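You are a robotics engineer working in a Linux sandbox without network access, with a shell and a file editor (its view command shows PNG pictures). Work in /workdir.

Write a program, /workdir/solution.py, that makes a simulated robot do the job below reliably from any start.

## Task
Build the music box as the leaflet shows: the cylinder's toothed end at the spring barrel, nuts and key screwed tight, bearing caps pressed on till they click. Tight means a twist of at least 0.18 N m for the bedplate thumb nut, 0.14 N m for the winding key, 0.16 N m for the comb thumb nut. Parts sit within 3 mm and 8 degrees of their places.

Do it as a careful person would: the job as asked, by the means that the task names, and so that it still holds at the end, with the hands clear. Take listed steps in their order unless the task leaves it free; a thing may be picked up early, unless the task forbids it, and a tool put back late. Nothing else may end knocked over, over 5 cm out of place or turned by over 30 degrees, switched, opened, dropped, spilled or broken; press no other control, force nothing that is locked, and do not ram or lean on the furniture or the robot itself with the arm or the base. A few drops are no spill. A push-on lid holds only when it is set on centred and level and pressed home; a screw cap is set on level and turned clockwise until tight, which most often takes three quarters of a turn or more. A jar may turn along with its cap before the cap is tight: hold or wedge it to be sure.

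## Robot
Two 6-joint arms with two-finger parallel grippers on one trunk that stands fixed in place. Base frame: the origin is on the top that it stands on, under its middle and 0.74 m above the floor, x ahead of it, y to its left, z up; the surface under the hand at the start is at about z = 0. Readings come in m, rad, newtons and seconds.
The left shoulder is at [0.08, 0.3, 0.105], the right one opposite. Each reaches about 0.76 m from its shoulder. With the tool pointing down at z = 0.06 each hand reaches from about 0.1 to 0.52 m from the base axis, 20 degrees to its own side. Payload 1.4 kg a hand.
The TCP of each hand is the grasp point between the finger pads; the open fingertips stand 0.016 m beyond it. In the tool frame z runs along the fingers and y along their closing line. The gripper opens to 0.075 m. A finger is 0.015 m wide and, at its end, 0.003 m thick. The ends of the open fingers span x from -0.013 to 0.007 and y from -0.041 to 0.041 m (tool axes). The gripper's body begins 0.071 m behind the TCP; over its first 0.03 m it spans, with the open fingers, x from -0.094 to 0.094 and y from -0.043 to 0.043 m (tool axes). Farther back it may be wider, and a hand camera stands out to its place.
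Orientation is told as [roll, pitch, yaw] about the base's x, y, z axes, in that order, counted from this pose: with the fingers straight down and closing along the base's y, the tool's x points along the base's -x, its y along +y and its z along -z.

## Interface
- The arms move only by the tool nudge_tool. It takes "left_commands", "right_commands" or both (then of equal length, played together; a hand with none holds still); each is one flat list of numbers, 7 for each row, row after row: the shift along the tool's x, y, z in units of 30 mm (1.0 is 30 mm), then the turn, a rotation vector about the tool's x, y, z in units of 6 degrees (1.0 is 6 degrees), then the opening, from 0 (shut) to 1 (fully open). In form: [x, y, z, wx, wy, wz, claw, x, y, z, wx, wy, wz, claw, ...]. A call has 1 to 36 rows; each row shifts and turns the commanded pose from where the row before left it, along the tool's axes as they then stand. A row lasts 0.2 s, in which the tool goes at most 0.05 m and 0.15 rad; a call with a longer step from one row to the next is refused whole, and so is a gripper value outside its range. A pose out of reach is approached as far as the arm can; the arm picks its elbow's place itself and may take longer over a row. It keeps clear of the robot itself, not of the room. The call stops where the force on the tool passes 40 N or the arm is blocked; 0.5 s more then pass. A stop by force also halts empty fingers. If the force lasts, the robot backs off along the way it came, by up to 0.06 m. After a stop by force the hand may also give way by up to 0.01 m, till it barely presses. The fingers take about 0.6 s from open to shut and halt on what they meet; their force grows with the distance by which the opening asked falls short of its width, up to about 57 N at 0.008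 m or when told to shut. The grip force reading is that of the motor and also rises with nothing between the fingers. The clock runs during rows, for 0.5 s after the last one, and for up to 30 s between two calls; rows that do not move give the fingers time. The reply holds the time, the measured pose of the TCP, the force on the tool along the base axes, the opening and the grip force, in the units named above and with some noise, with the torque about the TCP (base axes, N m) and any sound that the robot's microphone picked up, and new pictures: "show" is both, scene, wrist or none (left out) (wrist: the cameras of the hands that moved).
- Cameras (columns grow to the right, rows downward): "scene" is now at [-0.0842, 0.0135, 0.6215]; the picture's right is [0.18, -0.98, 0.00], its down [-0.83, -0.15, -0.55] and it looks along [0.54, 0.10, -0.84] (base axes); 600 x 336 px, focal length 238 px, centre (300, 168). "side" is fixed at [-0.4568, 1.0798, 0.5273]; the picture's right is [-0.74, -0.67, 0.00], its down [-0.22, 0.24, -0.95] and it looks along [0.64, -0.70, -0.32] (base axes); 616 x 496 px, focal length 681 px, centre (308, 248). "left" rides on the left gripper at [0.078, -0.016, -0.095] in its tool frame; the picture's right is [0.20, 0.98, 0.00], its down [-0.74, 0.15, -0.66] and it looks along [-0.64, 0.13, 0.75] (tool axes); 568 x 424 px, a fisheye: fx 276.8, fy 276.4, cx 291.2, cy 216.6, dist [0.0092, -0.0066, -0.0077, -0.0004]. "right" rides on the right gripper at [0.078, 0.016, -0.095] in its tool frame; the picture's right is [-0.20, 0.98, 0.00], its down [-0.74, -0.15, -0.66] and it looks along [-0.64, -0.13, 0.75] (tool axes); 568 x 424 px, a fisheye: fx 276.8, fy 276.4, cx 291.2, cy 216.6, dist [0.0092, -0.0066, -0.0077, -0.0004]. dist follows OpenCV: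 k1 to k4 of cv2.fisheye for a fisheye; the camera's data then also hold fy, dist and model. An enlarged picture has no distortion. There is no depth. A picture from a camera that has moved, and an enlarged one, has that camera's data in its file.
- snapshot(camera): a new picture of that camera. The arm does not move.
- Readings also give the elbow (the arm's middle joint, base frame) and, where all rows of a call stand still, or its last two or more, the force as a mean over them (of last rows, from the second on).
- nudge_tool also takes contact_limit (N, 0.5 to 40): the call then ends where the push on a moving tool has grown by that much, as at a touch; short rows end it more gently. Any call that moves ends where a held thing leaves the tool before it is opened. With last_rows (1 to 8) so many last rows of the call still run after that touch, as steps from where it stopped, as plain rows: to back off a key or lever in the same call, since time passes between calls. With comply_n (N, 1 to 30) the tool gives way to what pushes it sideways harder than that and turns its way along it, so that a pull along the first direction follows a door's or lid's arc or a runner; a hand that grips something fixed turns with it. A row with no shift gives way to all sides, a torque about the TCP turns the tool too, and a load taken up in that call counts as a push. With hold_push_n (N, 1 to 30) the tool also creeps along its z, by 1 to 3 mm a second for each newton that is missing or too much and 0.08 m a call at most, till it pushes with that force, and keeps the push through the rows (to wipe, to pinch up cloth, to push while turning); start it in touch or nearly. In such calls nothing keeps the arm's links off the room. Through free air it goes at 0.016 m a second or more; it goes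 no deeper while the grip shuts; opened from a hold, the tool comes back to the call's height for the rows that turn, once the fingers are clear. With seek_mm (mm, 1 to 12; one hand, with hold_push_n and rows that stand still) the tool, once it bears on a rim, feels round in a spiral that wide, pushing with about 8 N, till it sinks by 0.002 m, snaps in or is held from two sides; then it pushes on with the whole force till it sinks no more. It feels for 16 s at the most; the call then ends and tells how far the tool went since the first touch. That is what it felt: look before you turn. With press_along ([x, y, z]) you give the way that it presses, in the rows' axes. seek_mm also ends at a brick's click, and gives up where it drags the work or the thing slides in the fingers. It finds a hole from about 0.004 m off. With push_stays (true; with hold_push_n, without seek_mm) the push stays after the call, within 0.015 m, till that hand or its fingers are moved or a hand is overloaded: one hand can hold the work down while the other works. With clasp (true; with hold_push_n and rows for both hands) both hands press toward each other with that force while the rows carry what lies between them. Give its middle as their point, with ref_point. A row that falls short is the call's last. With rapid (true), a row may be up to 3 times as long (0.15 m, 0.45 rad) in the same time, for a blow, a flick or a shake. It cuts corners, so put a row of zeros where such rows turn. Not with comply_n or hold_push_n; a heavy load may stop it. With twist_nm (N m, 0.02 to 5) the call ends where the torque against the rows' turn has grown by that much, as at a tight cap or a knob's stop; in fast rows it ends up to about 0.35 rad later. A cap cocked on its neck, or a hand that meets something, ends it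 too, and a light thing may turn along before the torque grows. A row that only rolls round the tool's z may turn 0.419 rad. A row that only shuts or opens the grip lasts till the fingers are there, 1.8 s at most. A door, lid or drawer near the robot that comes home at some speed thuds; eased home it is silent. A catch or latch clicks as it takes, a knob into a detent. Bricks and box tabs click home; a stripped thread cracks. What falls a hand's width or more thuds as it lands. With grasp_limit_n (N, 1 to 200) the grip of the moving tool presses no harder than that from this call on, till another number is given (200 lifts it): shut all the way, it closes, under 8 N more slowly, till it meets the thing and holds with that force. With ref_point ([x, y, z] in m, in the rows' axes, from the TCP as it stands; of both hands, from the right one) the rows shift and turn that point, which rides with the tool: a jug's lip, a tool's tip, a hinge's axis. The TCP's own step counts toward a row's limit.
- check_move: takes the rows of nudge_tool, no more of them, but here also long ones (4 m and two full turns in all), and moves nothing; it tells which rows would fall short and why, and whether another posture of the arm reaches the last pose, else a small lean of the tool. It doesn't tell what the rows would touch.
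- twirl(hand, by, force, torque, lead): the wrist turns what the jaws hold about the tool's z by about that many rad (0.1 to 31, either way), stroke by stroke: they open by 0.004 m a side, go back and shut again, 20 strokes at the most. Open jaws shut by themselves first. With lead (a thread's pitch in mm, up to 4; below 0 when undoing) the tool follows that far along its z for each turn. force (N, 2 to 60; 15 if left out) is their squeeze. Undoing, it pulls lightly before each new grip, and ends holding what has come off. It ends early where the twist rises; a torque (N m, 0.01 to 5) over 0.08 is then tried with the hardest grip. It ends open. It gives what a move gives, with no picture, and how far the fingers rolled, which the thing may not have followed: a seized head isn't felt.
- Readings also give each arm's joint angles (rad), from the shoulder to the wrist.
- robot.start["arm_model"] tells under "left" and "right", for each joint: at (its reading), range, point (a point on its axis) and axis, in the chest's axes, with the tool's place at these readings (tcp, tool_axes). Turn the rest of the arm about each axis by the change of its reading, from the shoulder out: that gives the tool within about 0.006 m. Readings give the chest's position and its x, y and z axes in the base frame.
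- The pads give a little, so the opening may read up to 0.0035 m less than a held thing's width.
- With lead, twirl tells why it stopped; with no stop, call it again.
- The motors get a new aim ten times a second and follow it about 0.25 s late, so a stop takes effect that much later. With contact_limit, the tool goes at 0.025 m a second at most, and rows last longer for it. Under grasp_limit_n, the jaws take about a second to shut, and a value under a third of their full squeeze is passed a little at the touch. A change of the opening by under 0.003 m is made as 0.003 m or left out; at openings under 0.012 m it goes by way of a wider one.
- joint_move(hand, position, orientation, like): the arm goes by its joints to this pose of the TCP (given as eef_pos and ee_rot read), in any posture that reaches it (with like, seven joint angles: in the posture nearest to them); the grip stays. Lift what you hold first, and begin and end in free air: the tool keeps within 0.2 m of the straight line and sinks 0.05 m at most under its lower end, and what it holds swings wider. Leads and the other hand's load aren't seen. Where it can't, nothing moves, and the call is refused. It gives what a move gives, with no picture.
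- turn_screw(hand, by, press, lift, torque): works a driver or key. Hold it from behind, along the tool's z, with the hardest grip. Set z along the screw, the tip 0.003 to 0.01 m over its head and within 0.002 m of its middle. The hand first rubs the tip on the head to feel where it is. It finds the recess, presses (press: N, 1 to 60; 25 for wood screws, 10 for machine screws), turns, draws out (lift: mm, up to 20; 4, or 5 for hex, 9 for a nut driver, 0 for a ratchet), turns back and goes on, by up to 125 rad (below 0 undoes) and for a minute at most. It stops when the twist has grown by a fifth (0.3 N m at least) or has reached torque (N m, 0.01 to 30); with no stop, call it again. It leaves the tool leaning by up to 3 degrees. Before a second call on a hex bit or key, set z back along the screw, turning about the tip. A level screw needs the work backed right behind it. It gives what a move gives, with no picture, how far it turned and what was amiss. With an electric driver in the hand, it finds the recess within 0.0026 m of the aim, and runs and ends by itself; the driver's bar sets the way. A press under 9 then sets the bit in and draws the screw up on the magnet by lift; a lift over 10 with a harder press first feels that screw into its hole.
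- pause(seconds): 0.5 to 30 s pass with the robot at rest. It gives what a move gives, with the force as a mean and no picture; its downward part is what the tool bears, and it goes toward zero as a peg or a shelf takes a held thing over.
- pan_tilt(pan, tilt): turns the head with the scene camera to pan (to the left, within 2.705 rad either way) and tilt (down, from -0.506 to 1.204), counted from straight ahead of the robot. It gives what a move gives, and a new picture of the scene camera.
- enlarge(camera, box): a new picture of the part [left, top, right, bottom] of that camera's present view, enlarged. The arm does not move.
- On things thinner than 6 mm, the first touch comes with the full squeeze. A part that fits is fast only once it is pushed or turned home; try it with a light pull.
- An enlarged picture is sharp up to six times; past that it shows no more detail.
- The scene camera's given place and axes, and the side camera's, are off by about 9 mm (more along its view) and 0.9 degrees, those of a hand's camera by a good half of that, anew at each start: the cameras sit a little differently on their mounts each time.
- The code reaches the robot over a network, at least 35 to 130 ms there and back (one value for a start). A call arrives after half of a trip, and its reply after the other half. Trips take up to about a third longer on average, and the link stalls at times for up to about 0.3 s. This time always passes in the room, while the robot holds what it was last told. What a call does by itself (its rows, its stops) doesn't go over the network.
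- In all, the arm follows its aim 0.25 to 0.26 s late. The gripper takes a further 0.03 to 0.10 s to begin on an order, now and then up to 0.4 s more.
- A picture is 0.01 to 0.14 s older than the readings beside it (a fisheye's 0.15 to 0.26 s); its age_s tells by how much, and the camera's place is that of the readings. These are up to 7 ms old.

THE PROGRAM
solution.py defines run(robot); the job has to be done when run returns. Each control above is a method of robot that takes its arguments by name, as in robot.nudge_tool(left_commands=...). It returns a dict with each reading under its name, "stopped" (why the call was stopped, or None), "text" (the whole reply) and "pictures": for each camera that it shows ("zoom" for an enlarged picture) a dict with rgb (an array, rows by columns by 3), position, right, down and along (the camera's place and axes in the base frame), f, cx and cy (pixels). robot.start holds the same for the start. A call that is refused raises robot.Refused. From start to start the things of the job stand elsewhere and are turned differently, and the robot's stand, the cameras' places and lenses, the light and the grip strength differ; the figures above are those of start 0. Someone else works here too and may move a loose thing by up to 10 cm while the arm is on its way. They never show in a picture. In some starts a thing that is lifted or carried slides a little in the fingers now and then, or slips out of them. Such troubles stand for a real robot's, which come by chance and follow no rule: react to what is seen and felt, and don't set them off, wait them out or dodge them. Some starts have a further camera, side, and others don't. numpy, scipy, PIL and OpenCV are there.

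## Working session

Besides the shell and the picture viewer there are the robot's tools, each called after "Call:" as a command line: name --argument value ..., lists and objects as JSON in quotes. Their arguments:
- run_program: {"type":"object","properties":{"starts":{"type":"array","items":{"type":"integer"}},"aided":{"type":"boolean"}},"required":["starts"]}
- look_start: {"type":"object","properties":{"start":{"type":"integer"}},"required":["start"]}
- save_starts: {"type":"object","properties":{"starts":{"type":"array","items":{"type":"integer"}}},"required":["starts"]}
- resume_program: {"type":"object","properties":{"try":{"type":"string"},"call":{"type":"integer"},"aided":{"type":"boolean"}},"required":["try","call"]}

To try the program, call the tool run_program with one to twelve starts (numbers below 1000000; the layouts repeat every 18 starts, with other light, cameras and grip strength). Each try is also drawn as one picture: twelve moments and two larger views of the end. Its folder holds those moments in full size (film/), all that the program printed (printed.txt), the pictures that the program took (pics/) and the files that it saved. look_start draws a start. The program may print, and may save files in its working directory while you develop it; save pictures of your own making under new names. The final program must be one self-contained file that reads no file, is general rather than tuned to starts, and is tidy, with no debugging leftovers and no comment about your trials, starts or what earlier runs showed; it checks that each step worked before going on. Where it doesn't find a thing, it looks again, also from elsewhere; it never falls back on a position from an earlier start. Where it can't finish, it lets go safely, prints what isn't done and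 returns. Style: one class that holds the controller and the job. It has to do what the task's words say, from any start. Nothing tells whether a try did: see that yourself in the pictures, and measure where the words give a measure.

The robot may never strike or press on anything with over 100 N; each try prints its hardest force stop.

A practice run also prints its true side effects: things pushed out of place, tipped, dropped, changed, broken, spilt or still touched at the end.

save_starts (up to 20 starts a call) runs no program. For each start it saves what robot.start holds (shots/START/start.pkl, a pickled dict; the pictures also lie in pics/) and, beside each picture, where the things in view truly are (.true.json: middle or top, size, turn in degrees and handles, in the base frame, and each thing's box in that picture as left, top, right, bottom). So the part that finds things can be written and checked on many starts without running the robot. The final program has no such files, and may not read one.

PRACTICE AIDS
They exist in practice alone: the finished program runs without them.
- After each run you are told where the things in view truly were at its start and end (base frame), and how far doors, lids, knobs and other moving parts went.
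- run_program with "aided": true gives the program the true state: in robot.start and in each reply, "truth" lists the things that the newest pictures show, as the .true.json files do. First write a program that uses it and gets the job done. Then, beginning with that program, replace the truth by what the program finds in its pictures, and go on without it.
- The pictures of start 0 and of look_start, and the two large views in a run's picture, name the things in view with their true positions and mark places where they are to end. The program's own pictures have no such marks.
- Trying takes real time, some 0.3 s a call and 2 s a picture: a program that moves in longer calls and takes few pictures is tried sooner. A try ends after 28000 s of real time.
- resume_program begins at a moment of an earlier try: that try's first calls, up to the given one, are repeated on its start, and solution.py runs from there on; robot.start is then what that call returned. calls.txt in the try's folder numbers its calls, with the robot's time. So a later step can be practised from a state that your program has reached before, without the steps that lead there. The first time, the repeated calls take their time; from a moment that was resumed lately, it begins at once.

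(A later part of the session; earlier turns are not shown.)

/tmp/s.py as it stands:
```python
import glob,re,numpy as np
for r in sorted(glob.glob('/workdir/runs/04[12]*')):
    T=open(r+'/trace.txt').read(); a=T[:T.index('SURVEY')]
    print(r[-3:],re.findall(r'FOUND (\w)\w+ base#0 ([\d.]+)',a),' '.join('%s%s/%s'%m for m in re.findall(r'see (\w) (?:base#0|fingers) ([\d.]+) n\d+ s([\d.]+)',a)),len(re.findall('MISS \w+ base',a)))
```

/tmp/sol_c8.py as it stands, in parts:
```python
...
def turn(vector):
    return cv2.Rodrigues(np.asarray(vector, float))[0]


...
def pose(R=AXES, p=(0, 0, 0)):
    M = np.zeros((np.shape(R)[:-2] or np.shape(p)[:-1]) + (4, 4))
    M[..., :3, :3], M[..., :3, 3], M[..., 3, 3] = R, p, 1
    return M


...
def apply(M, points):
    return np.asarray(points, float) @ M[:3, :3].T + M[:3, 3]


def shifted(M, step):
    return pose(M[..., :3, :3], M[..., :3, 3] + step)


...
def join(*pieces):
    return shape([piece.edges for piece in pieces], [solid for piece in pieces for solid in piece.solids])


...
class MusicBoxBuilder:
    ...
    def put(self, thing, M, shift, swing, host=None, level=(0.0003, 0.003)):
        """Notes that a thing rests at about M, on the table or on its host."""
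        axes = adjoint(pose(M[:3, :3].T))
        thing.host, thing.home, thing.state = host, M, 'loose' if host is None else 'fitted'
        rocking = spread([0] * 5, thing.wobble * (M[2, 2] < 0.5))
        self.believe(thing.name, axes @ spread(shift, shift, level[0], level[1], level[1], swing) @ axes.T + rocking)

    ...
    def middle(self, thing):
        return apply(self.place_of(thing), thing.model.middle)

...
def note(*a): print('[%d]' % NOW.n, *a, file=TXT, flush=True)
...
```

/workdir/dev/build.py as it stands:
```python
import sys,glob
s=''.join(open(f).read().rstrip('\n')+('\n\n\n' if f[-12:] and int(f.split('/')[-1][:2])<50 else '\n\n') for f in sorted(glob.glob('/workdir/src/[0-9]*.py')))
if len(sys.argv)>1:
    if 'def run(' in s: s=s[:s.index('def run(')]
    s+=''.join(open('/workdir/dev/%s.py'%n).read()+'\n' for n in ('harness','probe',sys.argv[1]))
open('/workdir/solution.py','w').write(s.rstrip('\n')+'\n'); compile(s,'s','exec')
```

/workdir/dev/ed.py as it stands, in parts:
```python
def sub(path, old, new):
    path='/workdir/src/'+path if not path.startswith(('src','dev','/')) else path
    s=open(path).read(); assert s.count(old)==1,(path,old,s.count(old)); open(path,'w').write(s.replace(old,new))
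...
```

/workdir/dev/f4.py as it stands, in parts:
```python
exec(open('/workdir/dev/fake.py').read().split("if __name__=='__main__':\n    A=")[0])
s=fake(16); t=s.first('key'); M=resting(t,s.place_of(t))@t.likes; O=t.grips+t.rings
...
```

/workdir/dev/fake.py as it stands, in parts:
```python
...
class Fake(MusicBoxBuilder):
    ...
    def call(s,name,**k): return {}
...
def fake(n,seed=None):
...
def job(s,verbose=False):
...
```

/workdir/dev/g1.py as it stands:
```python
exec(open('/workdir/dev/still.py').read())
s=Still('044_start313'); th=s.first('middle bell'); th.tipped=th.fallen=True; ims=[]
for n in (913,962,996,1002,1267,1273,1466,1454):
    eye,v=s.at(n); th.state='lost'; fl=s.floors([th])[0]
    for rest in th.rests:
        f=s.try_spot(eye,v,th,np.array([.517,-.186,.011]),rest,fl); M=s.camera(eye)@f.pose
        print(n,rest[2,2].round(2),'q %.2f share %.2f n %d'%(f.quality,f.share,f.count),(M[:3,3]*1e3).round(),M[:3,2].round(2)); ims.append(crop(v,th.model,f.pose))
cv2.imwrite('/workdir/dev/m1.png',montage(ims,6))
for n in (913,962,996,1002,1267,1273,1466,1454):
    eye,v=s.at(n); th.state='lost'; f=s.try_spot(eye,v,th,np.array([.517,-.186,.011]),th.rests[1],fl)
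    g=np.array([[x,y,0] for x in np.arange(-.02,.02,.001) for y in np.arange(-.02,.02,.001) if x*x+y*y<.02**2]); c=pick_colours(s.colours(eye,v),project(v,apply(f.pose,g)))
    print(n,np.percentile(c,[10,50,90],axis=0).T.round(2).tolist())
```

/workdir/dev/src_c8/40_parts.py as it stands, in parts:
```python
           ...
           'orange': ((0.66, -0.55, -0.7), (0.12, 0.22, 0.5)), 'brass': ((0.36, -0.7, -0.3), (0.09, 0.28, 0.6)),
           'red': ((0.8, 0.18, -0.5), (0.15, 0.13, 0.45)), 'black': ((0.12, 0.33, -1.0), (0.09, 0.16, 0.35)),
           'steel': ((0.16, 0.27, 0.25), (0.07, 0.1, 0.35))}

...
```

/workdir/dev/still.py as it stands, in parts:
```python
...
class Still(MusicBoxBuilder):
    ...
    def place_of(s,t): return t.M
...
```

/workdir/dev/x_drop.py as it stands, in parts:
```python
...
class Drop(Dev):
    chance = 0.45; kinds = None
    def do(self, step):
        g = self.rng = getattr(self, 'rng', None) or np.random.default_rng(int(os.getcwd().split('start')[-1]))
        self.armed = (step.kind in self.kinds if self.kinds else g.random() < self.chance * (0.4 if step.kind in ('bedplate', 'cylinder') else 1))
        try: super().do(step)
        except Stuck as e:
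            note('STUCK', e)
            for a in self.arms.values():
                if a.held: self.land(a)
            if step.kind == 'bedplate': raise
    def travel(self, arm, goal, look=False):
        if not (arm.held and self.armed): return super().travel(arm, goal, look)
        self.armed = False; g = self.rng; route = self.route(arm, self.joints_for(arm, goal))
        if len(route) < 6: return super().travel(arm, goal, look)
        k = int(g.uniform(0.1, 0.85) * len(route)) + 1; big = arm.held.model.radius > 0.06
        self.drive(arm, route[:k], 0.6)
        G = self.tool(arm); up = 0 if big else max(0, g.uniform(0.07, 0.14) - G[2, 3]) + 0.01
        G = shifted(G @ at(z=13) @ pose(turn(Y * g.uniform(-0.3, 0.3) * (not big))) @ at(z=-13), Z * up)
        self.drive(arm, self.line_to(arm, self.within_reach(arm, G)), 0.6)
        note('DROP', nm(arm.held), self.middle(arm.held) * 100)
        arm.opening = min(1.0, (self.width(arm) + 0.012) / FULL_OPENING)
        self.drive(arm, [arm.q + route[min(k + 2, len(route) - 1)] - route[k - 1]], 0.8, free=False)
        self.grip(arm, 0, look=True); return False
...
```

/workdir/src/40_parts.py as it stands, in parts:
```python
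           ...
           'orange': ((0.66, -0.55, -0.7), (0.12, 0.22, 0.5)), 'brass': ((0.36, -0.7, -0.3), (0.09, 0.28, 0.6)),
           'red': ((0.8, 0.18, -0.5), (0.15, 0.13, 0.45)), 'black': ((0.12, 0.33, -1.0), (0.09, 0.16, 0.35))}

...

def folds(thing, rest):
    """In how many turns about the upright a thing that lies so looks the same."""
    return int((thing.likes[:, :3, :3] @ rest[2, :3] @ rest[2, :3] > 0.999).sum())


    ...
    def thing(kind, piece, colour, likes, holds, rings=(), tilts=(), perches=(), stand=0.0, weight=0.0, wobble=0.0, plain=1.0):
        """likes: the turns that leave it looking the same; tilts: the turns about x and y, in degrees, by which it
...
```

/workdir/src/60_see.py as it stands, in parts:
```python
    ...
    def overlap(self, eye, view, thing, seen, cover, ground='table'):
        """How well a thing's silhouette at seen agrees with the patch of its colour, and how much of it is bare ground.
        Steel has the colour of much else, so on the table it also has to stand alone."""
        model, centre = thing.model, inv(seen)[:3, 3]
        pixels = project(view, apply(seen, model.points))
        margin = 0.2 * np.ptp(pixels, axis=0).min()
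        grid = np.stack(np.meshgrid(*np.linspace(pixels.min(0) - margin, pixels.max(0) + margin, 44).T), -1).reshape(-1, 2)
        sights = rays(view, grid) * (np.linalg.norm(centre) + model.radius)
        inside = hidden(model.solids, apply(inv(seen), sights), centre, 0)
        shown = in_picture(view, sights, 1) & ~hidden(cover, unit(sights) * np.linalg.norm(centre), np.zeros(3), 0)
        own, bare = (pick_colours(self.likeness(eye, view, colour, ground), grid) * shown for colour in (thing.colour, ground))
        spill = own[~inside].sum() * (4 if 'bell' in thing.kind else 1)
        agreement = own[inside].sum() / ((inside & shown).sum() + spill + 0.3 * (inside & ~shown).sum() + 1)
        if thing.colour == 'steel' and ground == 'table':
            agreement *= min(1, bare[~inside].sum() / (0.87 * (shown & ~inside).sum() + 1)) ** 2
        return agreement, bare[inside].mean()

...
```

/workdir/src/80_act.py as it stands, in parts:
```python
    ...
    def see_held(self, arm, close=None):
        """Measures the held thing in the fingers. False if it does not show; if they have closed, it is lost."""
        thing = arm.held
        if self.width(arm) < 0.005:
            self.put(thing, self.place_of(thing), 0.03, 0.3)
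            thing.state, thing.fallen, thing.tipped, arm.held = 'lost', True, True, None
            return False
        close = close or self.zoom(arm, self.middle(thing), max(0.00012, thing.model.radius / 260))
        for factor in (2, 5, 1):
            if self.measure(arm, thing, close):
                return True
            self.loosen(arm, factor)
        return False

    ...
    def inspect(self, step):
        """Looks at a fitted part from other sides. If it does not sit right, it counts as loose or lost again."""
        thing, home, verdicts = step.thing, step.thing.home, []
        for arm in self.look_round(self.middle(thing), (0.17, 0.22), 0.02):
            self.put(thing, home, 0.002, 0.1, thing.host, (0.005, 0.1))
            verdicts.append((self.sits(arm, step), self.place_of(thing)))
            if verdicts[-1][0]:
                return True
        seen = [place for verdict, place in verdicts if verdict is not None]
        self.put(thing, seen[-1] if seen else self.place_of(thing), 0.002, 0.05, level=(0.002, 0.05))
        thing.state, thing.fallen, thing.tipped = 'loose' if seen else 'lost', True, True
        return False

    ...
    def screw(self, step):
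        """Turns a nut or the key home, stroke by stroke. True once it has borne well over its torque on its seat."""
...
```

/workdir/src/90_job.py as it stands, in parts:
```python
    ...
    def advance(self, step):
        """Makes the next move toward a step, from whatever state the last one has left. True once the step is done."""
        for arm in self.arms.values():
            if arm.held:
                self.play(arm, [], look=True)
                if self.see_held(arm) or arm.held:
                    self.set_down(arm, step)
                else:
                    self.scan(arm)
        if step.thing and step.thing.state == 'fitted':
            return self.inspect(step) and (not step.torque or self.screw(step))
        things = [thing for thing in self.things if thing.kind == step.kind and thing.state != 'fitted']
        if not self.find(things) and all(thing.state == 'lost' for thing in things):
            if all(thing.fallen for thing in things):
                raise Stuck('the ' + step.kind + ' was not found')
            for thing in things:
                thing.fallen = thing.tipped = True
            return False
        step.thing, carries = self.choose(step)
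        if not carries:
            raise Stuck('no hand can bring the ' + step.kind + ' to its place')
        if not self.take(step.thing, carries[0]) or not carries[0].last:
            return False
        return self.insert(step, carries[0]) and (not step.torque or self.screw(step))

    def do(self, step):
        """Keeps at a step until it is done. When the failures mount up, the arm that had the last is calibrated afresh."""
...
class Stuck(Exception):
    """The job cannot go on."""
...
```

```bash
cd /workdir/dev && python3 - <<'E'
from ed import *
sub('40_parts.py',"""           'red': ((0.8, 0.18, -0.5), (0.15, 0.13, 0.45)), 'black': ((0.12, 0.33, -1.0), (0.09, 0.16, 0.35))}""",
"""           'red': ((0.8, 0.18, -0.5), (0.15, 0.13, 0.45)), 'black': ((0.12, 0.33, -1.0), (0.09, 0.16, 0.35)),
           'fallen steel': ((0.19, 0.17, 0.1), (0.07, 0.16, 0.45))}""")
sub('40_parts.py',"""def folds(thing, rest):""",'''def upset(thing, state='lost'):
    """Notes that a thing may have fallen, so that it may lie anywhere and any way up; steel then mirrors other things."""
    thing.state, thing.fallen, thing.tipped = state, True, True
    thing.colour = 'fallen steel' if thing.colour == 'steel' else thing.colour


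def folds(thing, rest):''')
sub('60_see.py',"if thing.colour == 'steel' and ground","if 'steel' in thing.colour and ground")
sub('80_act.py',"""            thing.state, thing.fallen, thing.tipped, arm.held = 'lost', True, True, None
""","""            upset(thing)
            arm.held = None
""")
sub('80_act.py',"""        thing.state, thing.fallen, thing.tipped = 'loose' if seen else 'lost', True, True
""","""        upset(thing, 'loose' if seen else 'lost')
""")
sub('90_job.py',"thing.fallen = thing.tipped = True","upset(thing)")
s=open('x_drop.py').read()
s=s.replace("chance = 0.45; kinds = None","chance = 0.6; kinds = None\n    def screw(self, step): return True\n    def call(self, name, **kw):\n        if NOW.n > getattr(self, 'limit', 1e9): self.limit = 1e9; raise Stuck('too many calls')\n        return super().call(name, **kw)")
s=s.replace("        try: super().do(step)\n","        self.limit = NOW.n + 330\n        try: super().do(step); self.limit = 1e9\n").replace("            note('STUCK', e)\n","            note('STUCK', e); self.limit = 1e9\n")
open('x_drop.py','w').write(s)
s=open('g1.py').read().replace("th.tipped=th.fallen=True","upset(th)"); open('g1.py','w').write(s)
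E
cd /workdir && python3 dev/build.py x_full && python3 -W ignore dev/g1.py | head -24 | awk '{printf "%s %s %s %s | ", $1,$2,$4,$6} NR%3==0{print ""}'; cat dev/fake.py
```

```text
913 1.0 0.04 0.36 | 913 -0.57 0.57 0.97 | 913 -1.0 0.15 0.36 | 
962 1.0 0.07 0.58 | 962 -0.57 0.55 0.98 | 962 -1.0 0.24 0.67 | 
996 1.0 0.04 0.27 | 996 -0.57 0.52 0.88 | 996 -1.0 0.16 0.42 | 
1002 1.0 0.03 0.29 | 1002 -0.57 0.53 0.91 | 1002 -1.0 0.08 0.22 | 
1267 1.0 0.01 0.25 | 1267 -0.57 0.45 0.91 | 1267 -1.0 0.06 0.25 | 
1273 1.0 0.03 0.27 | 1273 -0.57 0.48 0.94 | 1273 -1.0 0.06 0.19 | 
1466 1.0 0.04 0.21 | 1466 -0.57 0.61 0.97 | 1466 -1.0 0.14 0.26 | 
1454 1.0 0.05 0.40 | 1454 -0.57 0.50 0.86 | 1454 -1.0 0.17 0.44 | 
"""kinematic stand-in: fake.py [-r seed] [-v] N.. runs the job's planning and routes with perfect sensing"""
exec(open('/workdir/dev/t_plan.py').read().split("if __name__=='__main__':\n  for n")[0])
import traceback
class Fake(MusicBoxBuilder):
    def init(s): s.ev=[]; s.w={h:FULL_OPENING for h in SIDE}; s.path=0.0; s.tall=[]; s.reading=dict(s.reading,clock=0)
    def call(s,name,**k): return {}
    def play(s,*a,**k): return True
    def resync(s,arm): s.synced=arm
    def width(s,arm): return arm.grip.width if arm.held else s.w[arm.name]
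    def grip(s,arm,width,look=False,**k):
        arm.opening=float(np.clip(width/FULL_OPENING,0,1)); s.w[arm.name]=width or s.want-0.0015
    def take(s,thing,c):
        s.want=c.grip.width; s.ev.append('%s%.0f'%(c.arm.name[0],lean(c.goal@c.grip.pose))); c.slew and s.ev.append('Slew'); return super().take(thing,c)
    def drive(s,arm,route,pace=1.0,look=False,free=True,**k):
        if not (len(route) and np.isfinite(route).all()): return False
        if s.going:
            W=s.world(); R=[s.clearances(arm,s.tool(arm,q),W).min() for q in route]; c=comfort(arm.name,np.array(route)).min()
            if min(R)<min(0.002,R[0],R[-1])-0.001: s.ev.append('HIT%.0f'%(min(R)*1e3))
            if c<-0.03: s.ev.append('SELF%.2f'%c)
            if arm.held: s.tall+= [s.tool(arm,q)[2,3] for q in route]
        s.path+=np.abs(np.diff([arm.q,*route],axis=0)).max(1).sum(); arm.q=np.array(route[-1]); return True
    going=False
    def travel(s,arm,goal,*a,**k):
        s.going=True; r=super().travel(arm,goal,*a,**k); s.going=False
        if not r: s.ev.append('NOTRAVEL'+('H' if arm.held else '')); s.bad=(arm,arm.q.copy(),goal)
        if not r and STOP: raise KeyboardInterrupt
        return r
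    def route(s,arm,end):
        t=time.time(); r=super().route(arm,end); t=time.time()-t; s.rt+=t
        if t>3 or not r: s.ev.append('T%.0f%s'%(t,'' if r else 'X'))
        return r
    rt=0
    def settle(s,arm,goal,*a,**k):
        end=s.joints_for(arm,goal)
        if joint_room(end)<-0.02 or np.abs(end-arm.q).max()>0.4: return np.inf
        arm.q=end; return 0.0
    def study(s,*a): return True
    def see_held(s,*a): return True
    def sight(s,*a): return True
    def sits(s,*a): return True
    def find(s,things): return not any(t.state=='lost' for t in things)
    def lower(s,arm,step,v):
        q=s.joints_for(arm,shifted(s.seat_pose(step,v),Z*step.stop)@inv(s.in_hand(arm)))
        if joint_room(q)>-0.02: arm.q=q; return True
    def press(s,*a): return True
    def bear(s,*a): return 0.0
    def screw(s,step):
        n=max(len(s.arc(a,step.thing)) for a in s.arms.values()); s.ev.append('/%.1f'%(0.1*n-0.1)); s.put(step.thing,step.seat,0.001,0.01,step.thing.host); return n>=6
    def failed(s,arm,G):
        f=traceback.extract_stack()[-2]; s.ev.append('F:%s'%f.name); return super().failed(arm,G)
STOP=False
def fake(n,seed=None):
    s=setup(n); s.__class__=Fake; s.init(); s.robot.Refused=ZeroDivisionError
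    if seed is not None:
        g=np.random.default_rng(seed*100+n)
        for t in s.things[1:]:
            M=s.place_of(t)
            for _ in range(100):
                N=pose(turn(Z*g.uniform(0,7)*(t is not s.bedplate))@M[:3,:3],M[:3,3]+heading(g.uniform(0,7))*g.uniform(0,0.06))
                far=min(np.linalg.norm(N[:2,3]-arm_foot(h)[:2]) for h in SIDE)
                if far<0.6 and all(distance(t.model,N,p.model,p.place)>0.015 for p in s.world([t])): s.put(t,N,0.002,0.02); break
    for a in s.arms.values(): s.drive(a,s.line_to(a,shifted(s.tool(a),0.05*Z-0.04*heading(a.q[0])))); s.park(a)
    return s
def job(s,verbose=False):
    o=[]
    for st in s.steps:
        s.ev=[]; p=[s.middle(t)[:2].round(2).tolist() for t in s.things if t.kind==st.kind and t.state=='loose']
        try: s.do(st)
        except Stuck as e:
            s.ev.append('STUCK'+str(p)); th=st.thing or s.first(st.kind); st.thing=th; s.put(th,st.seat,0.001,0.01,s.first(st.host))
            for a in s.arms.values(): a.held=None
        w=' '.join(s.ev[:7]+s.ev[7:][-1:])
        if verbose or any(c.isupper() for c in w) or len([e for e in s.ev if e[0] in 'lr'])>2 or any(e[0] in 'lr' and int(e[1:])>32 for e in s.ev[-1:]): o.append('%s: %s'%(st.kind,w))
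    s.ev=[]; s.withdraw(); return o+s.ev
if __name__=='__main__':
    A=sys.argv[1:]; seed=None
    if '-r' in A: i=A.index('-r'); seed=int(A[i+1]); del A[i:i+2]
    for n in [int(a) for a in A if a.isdigit()]:
        t=time.time(); s=fake(n,seed); o=job(s,'-v' in A); print(n,'%.0fs (%.0f) path %.0f z %.0f/%.0f'%(time.time()-t,s.rt,s.path,np.mean(s.tall)*1e3,np.max(s.tall)*1e3),'; '.join(o),flush=True)
```

```bash
cd /workdir && cat > dev/g2.py <<'E'
"""g2.py seed N..: fake runs with everything tipped"""
exec(open('/workdir/dev/fake.py').read().split("if __name__=='__main__':\n    A=")[0])
seed=int(sys.argv[1])
for n in map(int,sys.argv[2:]):
    t0=time.time(); s=fake(n); g=np.random.default_rng(seed*100+n); how={}
    for t in s.things[2:]:
        if len(t.rests)>1:
            k=g.integers(1,len(t.rests)); m=s.middle(t); upset(t); M=pose(turn(Z*g.uniform(0,7)))@t.rests[k]
            s.put(t,shifted(M,(m-apply(M,t.model.middle))*[1,1,0]),0.002,0.02); how[t.name]=k
    oldland=s.land
    def land(arm):
        th=arm.held; oldland(arm); up=s.place_of(th)[2,2]
    o=job(s,True); print(n,'%.0fs'%(time.time()-t0),'; '.join('%s(%s)'%(x,how.get(st.thing.name,'')) for x,st in zip(o,s.steps) if len(st.thing.rests)>1),flush=True)
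E
(timeout 560 python3 -W ignore dev/g2.py 1 0 1 2 > /tmp/h1.txt 2>&1 & timeout 560 python3 -W ignore dev/g2.py 2 3 7 13 > /tmp/h2.txt 2>&1; wait; cat /tmp/h1.txt /tmp/h2.txt)
```

```text
0 184s bedplate nut: l19 l20 /3.8(2); bedplate nut: l52 r19 l20 /3.8(3); cap: l38 l38(3); cap: l52 Slew r52 l10(3); comb nut: r33 l20 /3.8(2); comb nut: l38 r13 l20 /3.6(3); governor: r52 r20(1); barrel: l38(1); fan: r0 r52 r10(1); key: r41 Slew l0 /3.8(1); large bell: r21 r51 l20(1); middle bell: l35 r45 l20(2); small bell: r24 r48 l30(2)
1 174s bedplate nut: l19 r20 /3.8(2); bedplate nut: r19 r20 /3.8(2); cap: l0 l52 r10(1); cap: l38 r38(3); comb nut: r30 /3.8(1); comb nut: r52 l13 r20 /3.8(3); governor: r0 r38(1); barrel: l52 l10(1); fan: r52 r0(1); key: l20 l55 l10 /2.6(1); large bell: r29 l51 r20(2); middle bell: r3 r45 r20(1); small bell: r24 l38 r20(2)
2 159s bedplate nut: l30 /3.8(1); bedplate nut: l39 l30 /3.8(2); cap: l38 l0(1); cap: l38 l52 l0(3); comb nut: l40 /3.8(1); comb nut: r38 l13 l30 /3.8(3); governor: r0 l38 l0(1); barrel: l52 l0(1); fan: r0 r52 l0(1); key: l0 l41 l10 /3.8(1); large bell: r30 r51 l20(2); middle bell: l35 r45 l10(2); small bell: r10 r38 l20(2)
3 154s bedplate nut: l19 l20 /3.8(2); bedplate nut: l19 l20 /3.8(2); cap: l38 l0(1); cap: l52 r52 l0(3); comb nut: l20 /3.8(1); comb nut: r38 l38 /3.8(3); governor: r38 l0(1); barrel: l20 l52 l0(1); fan: r52 l0(1); key: l0 l41 l10 /3.8(1); large bell: l29 r51 l20(2); middle bell: r3 r48 l10(2); small bell: r28 l20(1)
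7 139s bedplate nut: l30 /3.8(1); bedplate nut: l52 r19 r20 /3.8(3); cap: l38 l10(2); cap: l38 r10(2); comb nut: r38 r13 l20 /3.2(3); comb nut: r38 r13 r20 /3.8(3); governor: r0 r38(1); barrel: l52 l0(1); fan: r0 r52 r0(1); key: l0 l55 l10 /3.2(1); large bell: r29 r51 l30(2); middle bell: r17 r47 r30(2); small bell: r28 r20(1)
13 174s bedplate nut: l20 /3.8(1); bedplate nut: l52 r19 l20 /3.8(3); cap: r38 l38(3); cap: l52 r52 l10(3); comb nut: r13 l20 /3.8(2); comb nut: r38 r13 l20 /3.6(3); governor: r20 r52 r20(1); barrel: l38(1); fan: l52 Slew r10(1); key: l55 l0 /3.8(1); large bell: r30 r51 l20(2); middle bell: r17 r48 l20(1); small bell: l42 r38 l30(2)
```

```bash
cd /workdir && python3 dev/build.py x_drop
du -sh runs; df -h . | tail -1
```

```text
7.8G	runs
/dev/vda        252G   10G   72G  13% /
```

Call:
run_program --starts '[402,404,406,407,411,413,397,399,401,405]'

```text
start 402: the program ran to its end; ended at 2170 s after 2086 calls; force stops 0; side effects: none; picture: runs/045_start402/film.png
truly, at the start (base frame, m): bedplate middle [0.47, 0.535, 0.026], turned -90.0 degrees; spring barrel middle [0.317, 0.634, 0.012], turned -50.0 degrees; pinned cylinder middle [0.608, -0.061, 0.018], turned -69.0 degrees; steel comb middle [0.424, -0.004, 0.006], turned -18.0 degrees; governor middle [0.316, -0.022, 0.024], turned 91.0 degrees; governor fan middle [0.192, -0.092, 0.007], turned 59.0 degrees; large bell middle [0.219, 0.241, 0.013], turned -134.0 degrees; middle bell middle [0.173, 0.004, 0.013], turned -90.0 degrees; small bell middle [0.303, -0.07, 0.013], turned 169.0 degrees; bedplate thumb nut middle [0.253, 0.321, 0.009], turned -105.0 degrees; bedplate thumb nut middle [0.368, 0.497, 0.009], turned -71.0 degrees; winding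 key middle [0.231, 0.393, 0.007], turned -141.0 degrees; bearing cap middle [0.195, 0.53, 0.008], turned -150.0 degrees; bearing cap middle [0.269, 0.704, 0.008], turned -111.0 degrees; comb thumb nut middle [0.392, -0.127, 0.009], turned 7.0 degrees; comb thumb nut middle [0.506, -0.164, 0.009], turned -114.0 degrees
truly, at the end (base frame, m): bedplate middle [0.375, 0.229, 0.055], turned -90.0 degrees; spring barrel middle [0.402, 0.329, 0.046], turned -126.0 degrees; pinned cylinder middle [0.353, 0.04, 0.033], turned 90.0 degrees; steel comb middle [0.374, 0.205, 0.067], turned -114.0 degrees; governor middle [0.402, 0.128, 0.058], turned 0.0 degrees; governor fan middle [0.401, 0.129, 0.071], turned 45.0 degrees; large bell middle [0.462, 0.292, 0.088], turned -161.0 degrees; middle bell middle [0.462, 0.23, 0.088], turned -170.0 degrees; small bell middle [0.462, 0.174, 0.088], turned -22.0 degrees; bedplate thumb nut middle [0.338, 0.33, 0.049], turned -75.0 degrees; bedplate thumb nut middle [0.338, 0.13, 0.049], turned -69.0 degrees; winding key middle [0.402, 0.33, 0.076], turned 59.0 degrees; bearing cap middle [0.388, 0.295, 0.076], turned 90.0 degrees; bearing cap middle [0.388, 0.163, 0.076], turned -90.0 degrees; comb thumb nut middle [0.338, 0.266, 0.083], turned 54.0 degrees; comb thumb nut middle [0.338, 0.192, 0.083], turned -77.0 degrees
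solution.py:1240: RuntimeWarning: Mean of empty slice.
  return agreement, bare[inside].mean()
  ret = ret.dtype.type(ret / rcount)
Not done: cylinder, comb, comb nut

start 404: the program ran to its end; ended at 1275 s after 961 calls; force stops 0; side effects: none; picture: runs/045_start404/film.png
truly, at the start (base frame, m): bedplate middle [0.383, 0.711, 0.026], turned 93.0 degrees; spring barrel middle [0.181, 0.799, 0.012], turned -66.0 degrees; pinned cylinder middle [0.377, 0.07, 0.018], turned -80.0 degrees; steel comb middle [0.537, -0.026, 0.006], turned -51.0 degrees; governor middle [0.147, 0.265, 0.024], turned -101.0 degrees; governor fan middle [0.238, -0.134, 0.007], turned -123.0 degrees; large bell middle [0.294, -0.033, 0.013], turned 14.0 degrees; middle bell middle [0.233, 0.123, 0.013], turned 78.0 degrees; small bell middle [0.296, 0.036, 0.013], turned -18.0 degrees; bedplate thumb nut middle [0.33, 0.519, 0.009], turned -120.0 degrees; bedplate thumb nut middle [0.283, 0.63, 0.009], turned 68.0 degrees; winding key middle [-0.007, 0.459, 0.007], turned 8.0 degrees; bearing cap middle [0.117, 0.495, 0.008], turned 137.0 degrees; bearing cap middle [0.24, 0.759, 0.008], turned 17.0 degrees; comb thumb nut middle [0.444, -0.004, 0.009], turned 73.0 degrees; comb thumb nut middle [0.245, -0.184, 0.009], turned 73.0 degrees
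truly, at the end (base frame, m): bedplate middle [0.276, 0.331, 0.055], turned -90.0 degrees; spring barrel middle [0.303, 0.432, 0.046], turned 90.0 degrees; pinned cylinder middle [0.289, 0.332, 0.058], turned -90.0 degrees; steel comb middle [0.249, 0.332, 0.063], turned -90.0 degrees; governor middle [0.303, 0.231, 0.058], turned -90.0 degrees; governor fan middle [0.304, 0.231, 0.071], turned -121.0 degrees; large bell middle [0.362, 0.393, 0.088], turned 76.0 degrees; middle bell middle [0.362, 0.33, 0.088], turned 132.0 degrees; small bell middle [0.362, 0.274, 0.088], turned 12.0 degrees; bedplate thumb nut middle [0.238, 0.23, 0.049], turned -1.0 degrees; bedplate thumb nut middle [0.238, 0.43, 0.049], turned -143.0 degrees; winding key middle [0.303, 0.432, 0.076], turned 88.0 degrees; bearing cap middle [0.289, 0.397, 0.076], turned -89.0 degrees; bearing cap middle [0.289, 0.265, 0.076], turned 89.0 degrees; comb thumb nut middle [0.239, 0.368, 0.083], turned -108.0 degrees; comb thumb nut middle [0.239, 0.294, 0.083], turned -149.0 degrees
solution.py:1240: RuntimeWarning: Mean of empty slice.
  return agreement, bare[inside].mean()
  ret = ret.dtype.type(ret / rcount)
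The music box is built.

start 406: the program ran to its end; ended at 462 s after 190 calls; force stops 0; side effects: none; picture: runs/045_start406/film.png
truly, at the start (base frame, m): bedplate middle [0.42, 0.235, 0.026], turned -90.0 degrees; spring barrel middle [0.237, 0.283, 0.012], turned -107.0 degrees; pinned cylinder middle [0.387, -0.27, 0.018], turned 11.0 degrees; steel comb middle [0.567, -0.518, 0.006], turned -130.0 degrees; governor middle [0.254, -0.254, 0.024], turned 174.0 degrees; governor fan middle [0.316, -0.346, 0.007], turned 149.0 degrees; large bell middle [0.111, -0.148, 0.013], turned -29.0 degrees; middle bell middle [0.355, -0.453, 0.013], turned 106.0 degrees; small bell middle [0.183, -0.319, 0.013], turned 101.0 degrees; bedplate thumb nut middle [0.314, 0.153, 0.009], turned -11.0 degrees; bedplate thumb nut middle [0.313, 0.245, 0.009], turned -92.0 degrees; winding key middle [0.167, 0.089, 0.007], turned 45.0 degrees; bearing cap middle [0.267, 0.148, 0.008], turned 20.0 degrees; bearing cap middle [0.153, 0.21, 0.008], turned 117.0 degrees; comb thumb nut middle [0.464, -0.38, 0.009], turned 18.0 degrees; comb thumb nut middle [0.13, -0.436, 0.009], turned -96.0 degrees
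truly, at the end (base frame, m): bedplate middle [0.437, 0.192, 0.041], turned -90.0 degrees; spring barrel middle [0.237, 0.283, 0.012], turned -107.0 degrees; pinned cylinder middle [0.387, -0.27, 0.018], turned 11.0 degrees; steel comb middle [0.567, -0.518, 0.006], turned -130.0 degrees; governor middle [0.254, -0.254, 0.024], turned 174.0 degrees; governor fan middle [0.316, -0.346, 0.007], turned 149.0 degrees; large bell middle [0.111, -0.148, 0.013], turned -29.0 degrees; middle bell middle [0.355, -0.453, 0.013], turned 106.0 degrees; small bell middle [0.183, -0.319, 0.013], turned 101.0 degrees; bedplate thumb nut middle [0.314, 0.153, 0.009], turned -11.0 degrees; bedplate thumb nut middle [0.306, 0.313, 0.009], turned -100.0 degrees; winding key middle [0.167, 0.089, 0.007], turned 45.0 degrees; bearing cap middle [0.267, 0.148, 0.008], turned 20.0 degrees; bearing cap middle [0.153, 0.21, 0.008], turned 117.0 degrees; comb thumb nut middle [0.464, -0.38, 0.009], turned 18.0 degrees; comb thumb nut middle [0.13, -0.436, 0.009], turned -96.0 degrees
Stopped: the bedplate would not go home
Not done: bedplate, bedplate nut, bedplate nut, cylinder, cap, cap, comb, comb nut, comb nut, governor, barrel, fan, key, large bell, middle bell, small bell

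start 407: the program ran to its end; ended at 513 s after 231 calls; force stops 0; side effects: none; picture: runs/045_start407/film.png
truly, at the start (base frame, m): bedplate middle [0.47, 0.485, 0.026], turned -90.0 degrees; spring barrel middle [0.338, 0.59, 0.012], turned -177.0 degrees; pinned cylinder middle [0.487, -0.116, 0.018], turned -99.0 degrees; steel comb middle [0.389, -0.32, 0.006], turned -98.0 degrees; governor middle [0.286, -0.016, 0.024], turned 61.0 degrees; governor fan middle [0.502, -0.007, 0.007], turned 132.0 degrees; large bell middle [0.198, -0.185, 0.013], turned 132.0 degrees; middle bell middle [0.217, -0.072, 0.013], turned 42.0 degrees; small bell middle [0.409, -0.181, 0.013], turned 21.0 degrees; bedplate thumb nut middle [0.362, 0.406, 0.009], turned -132.0 degrees; bedplate thumb nut middle [0.306, 0.395, 0.009], turned 73.0 degrees; winding key middle [0.193, 0.324, 0.007], turned 169.0 degrees; bearing cap middle [0.262, 0.487, 0.008], turned 133.0 degrees; bearing cap middle [0.219, 0.442, 0.008], turned -180.0 degrees; comb thumb nut middle [0.362, -0.008, 0.009], turned 0.0 degrees; comb thumb nut middle [0.286, -0.121, 0.009], turned 71.0 degrees
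truly, at the end (base frame, m): bedplate middle [0.474, 0.384, 0.046], turned -85.0 degrees; spring barrel middle [0.338, 0.59, 0.012], turned -177.0 degrees; pinned cylinder middle [0.487, -0.116, 0.018], turned -99.0 degrees; steel comb middle [0.389, -0.32, 0.006], turned -98.0 degrees; governor middle [0.286, -0.016, 0.024], turned 61.0 degrees; governor fan middle [0.502, -0.007, 0.007], turned 132.0 degrees; large bell middle [0.198, -0.185, 0.013], turned 132.0 degrees; middle bell middle [0.217, -0.072, 0.013], turned 42.0 degrees; small bell middle [0.409, -0.181, 0.013], turned 21.0 degrees; bedplate thumb nut middle [0.362, 0.406, 0.009], turned -132.0 degrees; bedplate thumb nut middle [0.306, 0.395, 0.009], turned 73.0 degrees; winding key middle [0.193, 0.324, 0.007], turned 169.0 degrees; bearing cap middle [0.262, 0.487, 0.008], turned 133.0 degrees; bearing cap middle [0.219, 0.442, 0.008], turned -180.0 degrees; comb thumb nut middle [0.362, -0.008, 0.009], turned 0.0 degrees; comb thumb nut middle [0.286, -0.121, 0.009], turned 71.0 degrees
Stopped: the bedplate would not go home
Not done: bedplate, bedplate nut, bedplate nut, cylinder, cap, cap, comb, comb nut, comb nut, governor, barrel, fan, key, large bell, middle bell, small bell

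start 411: the program ran to its end; ended at 1392 s after 1284 calls; force stops 0; side effects: none; picture: runs/045_start411/film.png
truly, at the start (base frame, m): bedplate middle [0.524, 0.659, 0.026], turned 67.0 degrees; spring barrel middle [0.288, 0.628, 0.012], turned -107.0 degrees; pinned cylinder middle [0.488, 0.018, 0.018], turned 4.0 degrees; steel comb middle [0.228, -0.116, 0.006], turned 108.0 degrees; governor middle [0.302, -0.111, 0.024], turned 72.0 degrees; governor fan middle [0.112, 0.018, 0.007], turned 33.0 degrees; large bell middle [0.232, 0.42, 0.013], turned -175.0 degrees; middle bell middle [0.365, 0.024, 0.013], turned -5.0 degrees; small bell middle [0.268, 0.058, 0.013], turned 22.0 degrees; bedplate thumb nut middle [0.349, 0.476, 0.009], turned 86.0 degrees; bedplate thumb nut middle [0.357, 0.569, 0.009], turned -97.0 degrees; winding key middle [0.14, 0.507, 0.007], turned 119.0 degrees; bearing cap middle [0.261, 0.521, 0.008], turned 93.0 degrees; bearing cap middle [0.351, 0.699, 0.008], turned 149.0 degrees; comb thumb nut middle [0.437, -0.057, 0.009], turned 176.0 degrees; comb thumb nut middle [0.48, -0.156, 0.009], turned 92.0 degrees
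truly, at the end (base frame, m): bedplate middle [0.375, 0.279, 0.055], turned -90.0 degrees; spring barrel middle [0.402, 0.38, 0.046], turned -160.0 degrees; pinned cylinder middle [0.388, 0.28, 0.058], turned -90.0 degrees; steel comb middle [0.349, 0.28, 0.063], turned -90.0 degrees; governor middle [0.401, 0.178, 0.058], turned -90.0 degrees; governor fan middle [0.401, 0.179, 0.071], turned 89.0 degrees; large bell middle [0.462, 0.342, 0.088], turned 166.0 degrees; middle bell middle [0.462, 0.28, 0.088], turned 55.0 degrees; small bell middle [0.547, 0.091, 0.012], turned 40.0 degrees; bedplate thumb nut middle [0.339, 0.38, 0.049], turned 115.0 degrees; bedplate thumb nut middle [0.338, 0.18, 0.049], turned 5.0 degrees; winding key middle [0.403, 0.38, 0.076], turned -76.0 degrees; bearing cap middle [0.388, 0.345, 0.076], turned -90.0 degrees; bearing cap middle [0.388, 0.213, 0.076], turned 89.0 degrees; comb thumb nut middle [0.546, 0.232, 0.011], turned -87.0 degrees; comb thumb nut middle [0.338, 0.317, 0.083], turned 17.0 degrees
solution.py:1240: RuntimeWarning: Mean of empty slice.
  return agreement, bare[inside].mean()
  ret = ret.dtype.type(ret / rcount)
Not done: comb nut, small bell

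start 413: the program ran to its end; ended at 152 s after 118 calls; force stops 0; side effects: none; picture: runs/045_start413/film.png
truly, at the start (base frame, m): bedplate middle [0.453, 0.679, 0.026], turned -101.0 degrees; spring barrel middle [0.131, 0.602, 0.012], turned -154.0 degrees; pinned cylinder middle [0.391, 0.026, 0.018], turned -77.0 degrees; steel comb middle [0.085, 0.141, 0.006], turned -45.0 degrees; governor middle [0.219, 0.038, 0.024], turned -22.0 degrees; governor fan middle [0.206, -0.047, 0.007], turned 179.0 degrees; large bell middle [0.119, -0.037, 0.013], turned 146.0 degrees; middle bell middle [0.372, -0.174, 0.013], turned -40.0 degrees; small bell middle [0.296, -0.069, 0.013], turned -24.0 degrees; bedplate thumb nut middle [0.381, 0.472, 0.009], turned 129.0 degrees; bedplate thumb nut middle [0.301, 0.605, 0.009], turned -114.0 degrees; winding key middle [0.098, 0.457, 0.007], turned -157.0 degrees; bearing cap middle [0.262, 0.656, 0.008], turned -173.0 degrees; bearing cap middle [0.102, 0.726, 0.008], turned -151.0 degrees; comb thumb nut middle [0.197, -0.094, 0.009], turned -120.0 degrees; comb thumb nut middle [0.259, -0.165, 0.009], turned 146.0 degrees
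truly, at the end (base frame, m): bedplate middle [0.448, 0.483, 0.041], turned -94.0 degrees; spring barrel middle [0.131, 0.602, 0.012], turned -154.0 degrees; pinned cylinder middle [0.391, 0.026, 0.018], turned -77.0 degrees; steel comb middle [0.085, 0.141, 0.006], turned -45.0 degrees; governor middle [0.219, 0.038, 0.024], turned -22.0 degrees; governor fan middle [0.206, -0.047, 0.007], turned 179.0 degrees; large bell middle [0.119, -0.037, 0.013], turned 146.0 degrees; middle bell middle [0.372, -0.174, 0.013], turned -40.0 degrees; small bell middle [0.296, -0.069, 0.013], turned -24.0 degrees; bedplate thumb nut middle [0.381, 0.472, 0.009], turned 129.0 degrees; bedplate thumb nut middle [0.301, 0.605, 0.009], turned -114.0 degrees; winding key middle [0.098, 0.457, 0.007], turned -157.0 degrees; bearing cap middle [0.262, 0.656, 0.008], turned -173.0 degrees; bearing cap middle [0.102, 0.726, 0.008], turned -151.0 degrees; comb thumb nut middle [0.197, -0.094, 0.009], turned -120.0 degrees; comb thumb nut middle [0.259, -0.165, 0.009], turned 146.0 degrees
Stopped: no hand can bring the bedplate to its place
Not done: bedplate, bedplate nut, bedplate nut, cylinder, cap, cap, comb, comb nut, comb nut, governor, barrel, fan, key, large bell, middle bell, small bell

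start 397: the program ran to its end; ended at 1747 s after 1481 calls; force stops 0; side effects: none; picture: runs/045_start397/film.png
truly, at the start (base frame, m): bedplate middle [0.47, 0.185, 0.026], turned -90.0 degrees; spring barrel middle [0.357, 0.214, 0.012], turned -37.0 degrees; pinned cylinder middle [0.602, -0.415, 0.018], turned 150.0 degrees; steel comb middle [0.379, -0.365, 0.006], turned -16.0 degrees; governor middle [0.4, -0.509, 0.024], turned 58.0 degrees; governor fan middle [0.399, -0.435, 0.007], turned -154.0 degrees; large bell middle [0.237, 0.03, 0.013], turned -16.0 degrees; middle bell middle [0.244, -0.421, 0.013], turned 1.0 degrees; small bell middle [0.255, -0.164, 0.013], turned -24.0 degrees; bedplate thumb nut middle [0.306, 0.08, 0.009], turned 108.0 degrees; bedplate thumb nut middle [0.269, 0.126, 0.009], turned 83.0 degrees; winding key middle [0.078, -0.01, 0.007], turned 98.0 degrees; bearing cap middle [0.2, 0.145, 0.008], turned 24.0 degrees; bearing cap middle [0.372, 0.316, 0.008], turned 85.0 degrees; comb thumb nut middle [0.455, -0.431, 0.009], turned 52.0 degrees; comb thumb nut middle [0.536, -0.512, 0.009], turned 25.0 degrees
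truly, at the end (base frame, m): bedplate middle [0.374, -0.119, 0.055], turned -90.0 degrees; spring barrel middle [0.401, -0.018, 0.046], turned 87.0 degrees; pinned cylinder middle [0.388, -0.119, 0.058], turned -90.0 degrees; steel comb middle [0.362, -0.214, 0.059], turned -70.0 degrees; governor middle [0.4, -0.22, 0.058], turned 0.0 degrees; governor fan middle [0.4, -0.221, 0.071], turned -90.0 degrees; large bell middle [0.462, -0.058, 0.088], turned 170.0 degrees; middle bell middle [0.462, -0.12, 0.088], turned 103.0 degrees; small bell middle [0.357, -0.131, 0.058], turned -42.0 degrees; bedplate thumb nut middle [0.338, -0.02, 0.049], turned -71.0 degrees; bedplate thumb nut middle [0.338, -0.22, 0.049], turned -89.0 degrees; winding key middle [0.401, -0.018, 0.076], turned -73.0 degrees; bearing cap middle [0.387, -0.053, 0.076], turned 91.0 degrees; bearing cap middle [0.387, -0.185, 0.077], turned 90.0 degrees; comb thumb nut middle [0.502, -0.116, 0.012], turned 165.0 degrees; comb thumb nut middle [0.536, -0.512, 0.009], turned 25.0 degrees
solution.py:1240: RuntimeWarning: Mean of empty slice.
  return agreement, bare[inside].mean()
  ret = ret.dtype.type(ret / rcount)
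Not done: comb, comb nut, comb nut, small bell

start 399: the program ran to its end; ended at 2121 s after 1739 calls; force stops 0; side effects: none; picture: runs/045_start399/film.png
truly, at the start (base frame, m): bedplate middle [0.478, 0.664, 0.026], turned 85.0 degrees; spring barrel middle [0.34, 0.728, 0.012], turned 69.0 degrees; pinned cylinder middle [0.491, -0.028, 0.018], turned -92.0 degrees; steel comb middle [0.418, 0.039, 0.006], turned 101.0 degrees; governor middle [0.354, 0.057, 0.024], turned -127.0 degrees; governor fan middle [0.394, -0.17, 0.007], turned -153.0 degrees; large bell middle [0.172, 0.257, 0.013], turned 174.0 degrees; middle bell middle [0.661, -0.065, 0.013], turned 33.0 degrees; small bell middle [0.226, 0.035, 0.013], turned -111.0 degrees; bedplate thumb nut middle [0.309, 0.554, 0.009], turned 13.0 degrees; bedplate thumb nut middle [0.292, 0.492, 0.009], turned 7.0 degrees; winding key middle [0.229, 0.52, 0.007], turned -142.0 degrees; bearing cap middle [0.196, 0.446, 0.008], turned -113.0 degrees; bearing cap middle [0.252, 0.632, 0.008], turned -126.0 degrees; comb thumb nut middle [0.297, -0.048, 0.009], turned -22.0 degrees; comb thumb nut middle [0.495, -0.156, 0.009], turned 173.0 degrees
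truly, at the end (base frame, m): bedplate middle [0.375, 0.281, 0.055], turned -90.0 degrees; spring barrel middle [0.401, 0.382, 0.046], turned -123.0 degrees; pinned cylinder middle [0.387, 0.281, 0.058], turned -90.0 degrees; steel comb middle [0.348, 0.28, 0.063], turned -90.0 degrees; governor middle [0.401, 0.18, 0.058], turned 90.0 degrees; governor fan middle [0.401, 0.18, 0.071], turned -90.0 degrees; large bell middle [0.387, 0.28, 0.086], turned -12.0 degrees; middle bell middle [0.463, 0.342, 0.088], turned 109.0 degrees; small bell middle [0.462, 0.224, 0.088], turned -142.0 degrees; bedplate thumb nut middle [0.338, 0.18, 0.049], turned 63.0 degrees; bedplate thumb nut middle [0.338, 0.38, 0.049], turned -10.0 degrees; winding key middle [0.402, 0.382, 0.076], turned -119.0 degrees; bearing cap middle [0.387, 0.215, 0.076], turned -92.0 degrees; bearing cap middle [0.388, 0.347, 0.076], turned -90.0 degrees; comb thumb nut middle [0.337, 0.244, 0.083], turned -91.0 degrees; comb thumb nut middle [0.338, 0.318, 0.083], turned 37.0 degrees
solution.py:1240: RuntimeWarning: Mean of empty slice.
  return agreement, bare[inside].mean()
  ret = ret.dtype.type(ret / rcount)
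Not done: middle bell

start 401: the program ran to its end; ended at 1337 s after 1148 calls; force stops 0; side effects: none; picture: runs/045_start401/film.png
truly, at the start (base frame, m): bedplate middle [0.456, 0.663, 0.026], turned -85.0 degrees; spring barrel middle [0.31, 0.808, 0.012], turned -128.0 degrees; pinned cylinder middle [0.5, 0.035, 0.018], turned -146.0 degrees; steel comb middle [0.551, -0.145, 0.006], turned 139.0 degrees; governor middle [0.382, 0.086, 0.024], turned 85.0 degrees; governor fan middle [0.357, -0.183, 0.007], turned -60.0 degrees; large bell middle [0.22, 0.057, 0.013], turned 143.0 degrees; middle bell middle [0.291, -0.033, 0.013], turned -125.0 degrees; small bell middle [0.193, 0.142, 0.013], turned 93.0 degrees; bedplate thumb nut middle [0.349, 0.563, 0.009], turned 118.0 degrees; bedplate thumb nut middle [0.336, 0.514, 0.009], turned 174.0 degrees; winding key middle [0.23, 0.535, 0.007], turned 124.0 degrees; bearing cap middle [0.1, 0.527, 0.008], turned 93.0 degrees; bearing cap middle [0.227, 0.708, 0.008], turned -100.0 degrees; comb thumb nut middle [0.307, 0.057, 0.009], turned 30.0 degrees; comb thumb nut middle [0.441, -0.053, 0.009], turned 64.0 degrees
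truly, at the end (base frame, m): bedplate middle [0.375, 0.331, 0.055], turned -90.0 degrees; spring barrel middle [0.402, 0.431, 0.046], turned 178.0 degrees; pinned cylinder middle [0.388, 0.33, 0.058], turned -90.0 degrees; steel comb middle [0.225, -0.049, 0.006], turned 2.0 degrees; governor middle [0.401, 0.23, 0.058], turned 90.0 degrees; governor fan middle [0.401, 0.23, 0.071], turned 105.0 degrees; large bell middle [0.462, 0.392, 0.088], turned -30.0 degrees; middle bell middle [0.462, 0.33, 0.088], turned -25.0 degrees; small bell middle [0.462, 0.274, 0.088], turned 55.0 degrees; bedplate thumb nut middle [0.444, 0.281, 0.042], turned -7.0 degrees; bedplate thumb nut middle [0.338, 0.43, 0.049], turned 24.0 degrees; winding key middle [0.402, 0.432, 0.076], turned 90.0 degrees; bearing cap middle [0.388, 0.397, 0.076], turned -91.0 degrees; bearing cap middle [0.388, 0.265, 0.076], turned 90.0 degrees; comb thumb nut middle [0.338, 0.294, 0.083], turned 46.0 degrees; comb thumb nut middle [0.338, 0.368, 0.083], turned -175.0 degrees
solution.py:1240: RuntimeWarning: Mean of empty slice.
  return agreement, bare[inside].mean()
  ret = ret.dtype.type(ret / rcount)
Not done: bedplate nut, comb

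start 405: the program ran to its end; ended at 2202 s after 1514 calls; force stops 0; side effects: none; picture: runs/045_start405/film.png
truly, at the start (base frame, m): bedplate middle [0.453, 0.291, 0.026], turned -87.0 degrees; spring barrel middle [0.331, 0.438, 0.012], turned 23.0 degrees; pinned cylinder middle [0.625, -0.335, 0.018], turned -161.0 degrees; steel comb middle [0.421, -0.263, 0.006], turned -76.0 degrees; governor middle [0.45, -0.42, 0.024], turned 179.0 degrees; governor fan middle [0.301, -0.241, 0.007], turned -153.0 degrees; large bell middle [0.517, -0.507, 0.013], turned 15.0 degrees; middle bell middle [0.237, -0.005, 0.013], turned 45.0 degrees; small bell middle [0.499, -0.288, 0.013], turned 23.0 degrees; bedplate thumb nut middle [0.332, 0.162, 0.009], turned -97.0 degrees; bedplate thumb nut middle [0.287, 0.294, 0.009], turned 112.0 degrees; winding key middle [0.156, 0.171, 0.007], turned 24.0 degrees; bearing cap middle [0.218, 0.184, 0.008], turned -119.0 degrees; bearing cap middle [0.232, 0.253, 0.008], turned 107.0 degrees; comb thumb nut middle [0.522, -0.368, 0.009], turned 66.0 degrees; comb thumb nut middle [0.319, -0.436, 0.009], turned 150.0 degrees
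truly, at the end (base frame, m): bedplate middle [0.376, -0.016, 0.055], turned -89.0 degrees; spring barrel middle [0.401, 0.085, 0.046], turned 156.0 degrees; pinned cylinder middle [0.388, -0.014, 0.058], turned -89.0 degrees; steel comb middle [0.349, -0.016, 0.063], turned -89.0 degrees; governor middle [0.403, -0.117, 0.058], turned -179.0 degrees; governor fan middle [0.403, -0.117, 0.071], turned -134.0 degrees; large bell middle [0.462, 0.045, 0.088], turned -37.0 degrees; middle bell middle [0.462, -0.017, 0.088], turned 23.0 degrees; small bell middle [0.462, -0.072, 0.088], turned 81.0 degrees; bedplate thumb nut middle [0.339, -0.117, 0.049], turned 63.0 degrees; bedplate thumb nut middle [0.338, 0.083, 0.049], turned -133.0 degrees; winding key middle [0.401, 0.086, 0.076], turned 93.0 degrees; bearing cap middle [0.388, 0.05, 0.076], turned -89.0 degrees; bearing cap middle [0.389, -0.081, 0.077], turned -90.0 degrees; comb thumb nut middle [0.338, 0.021, 0.083], turned -102.0 degrees; comb thumb nut middle [0.339, -0.053, 0.083], turned -75.0 degrees
solution.py:1240: RuntimeWarning: Mean of empty slice.
  return agreement, bare[inside].mean()
  ret = ret.dtype.type(ret / rcount)
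The music box is built.
```

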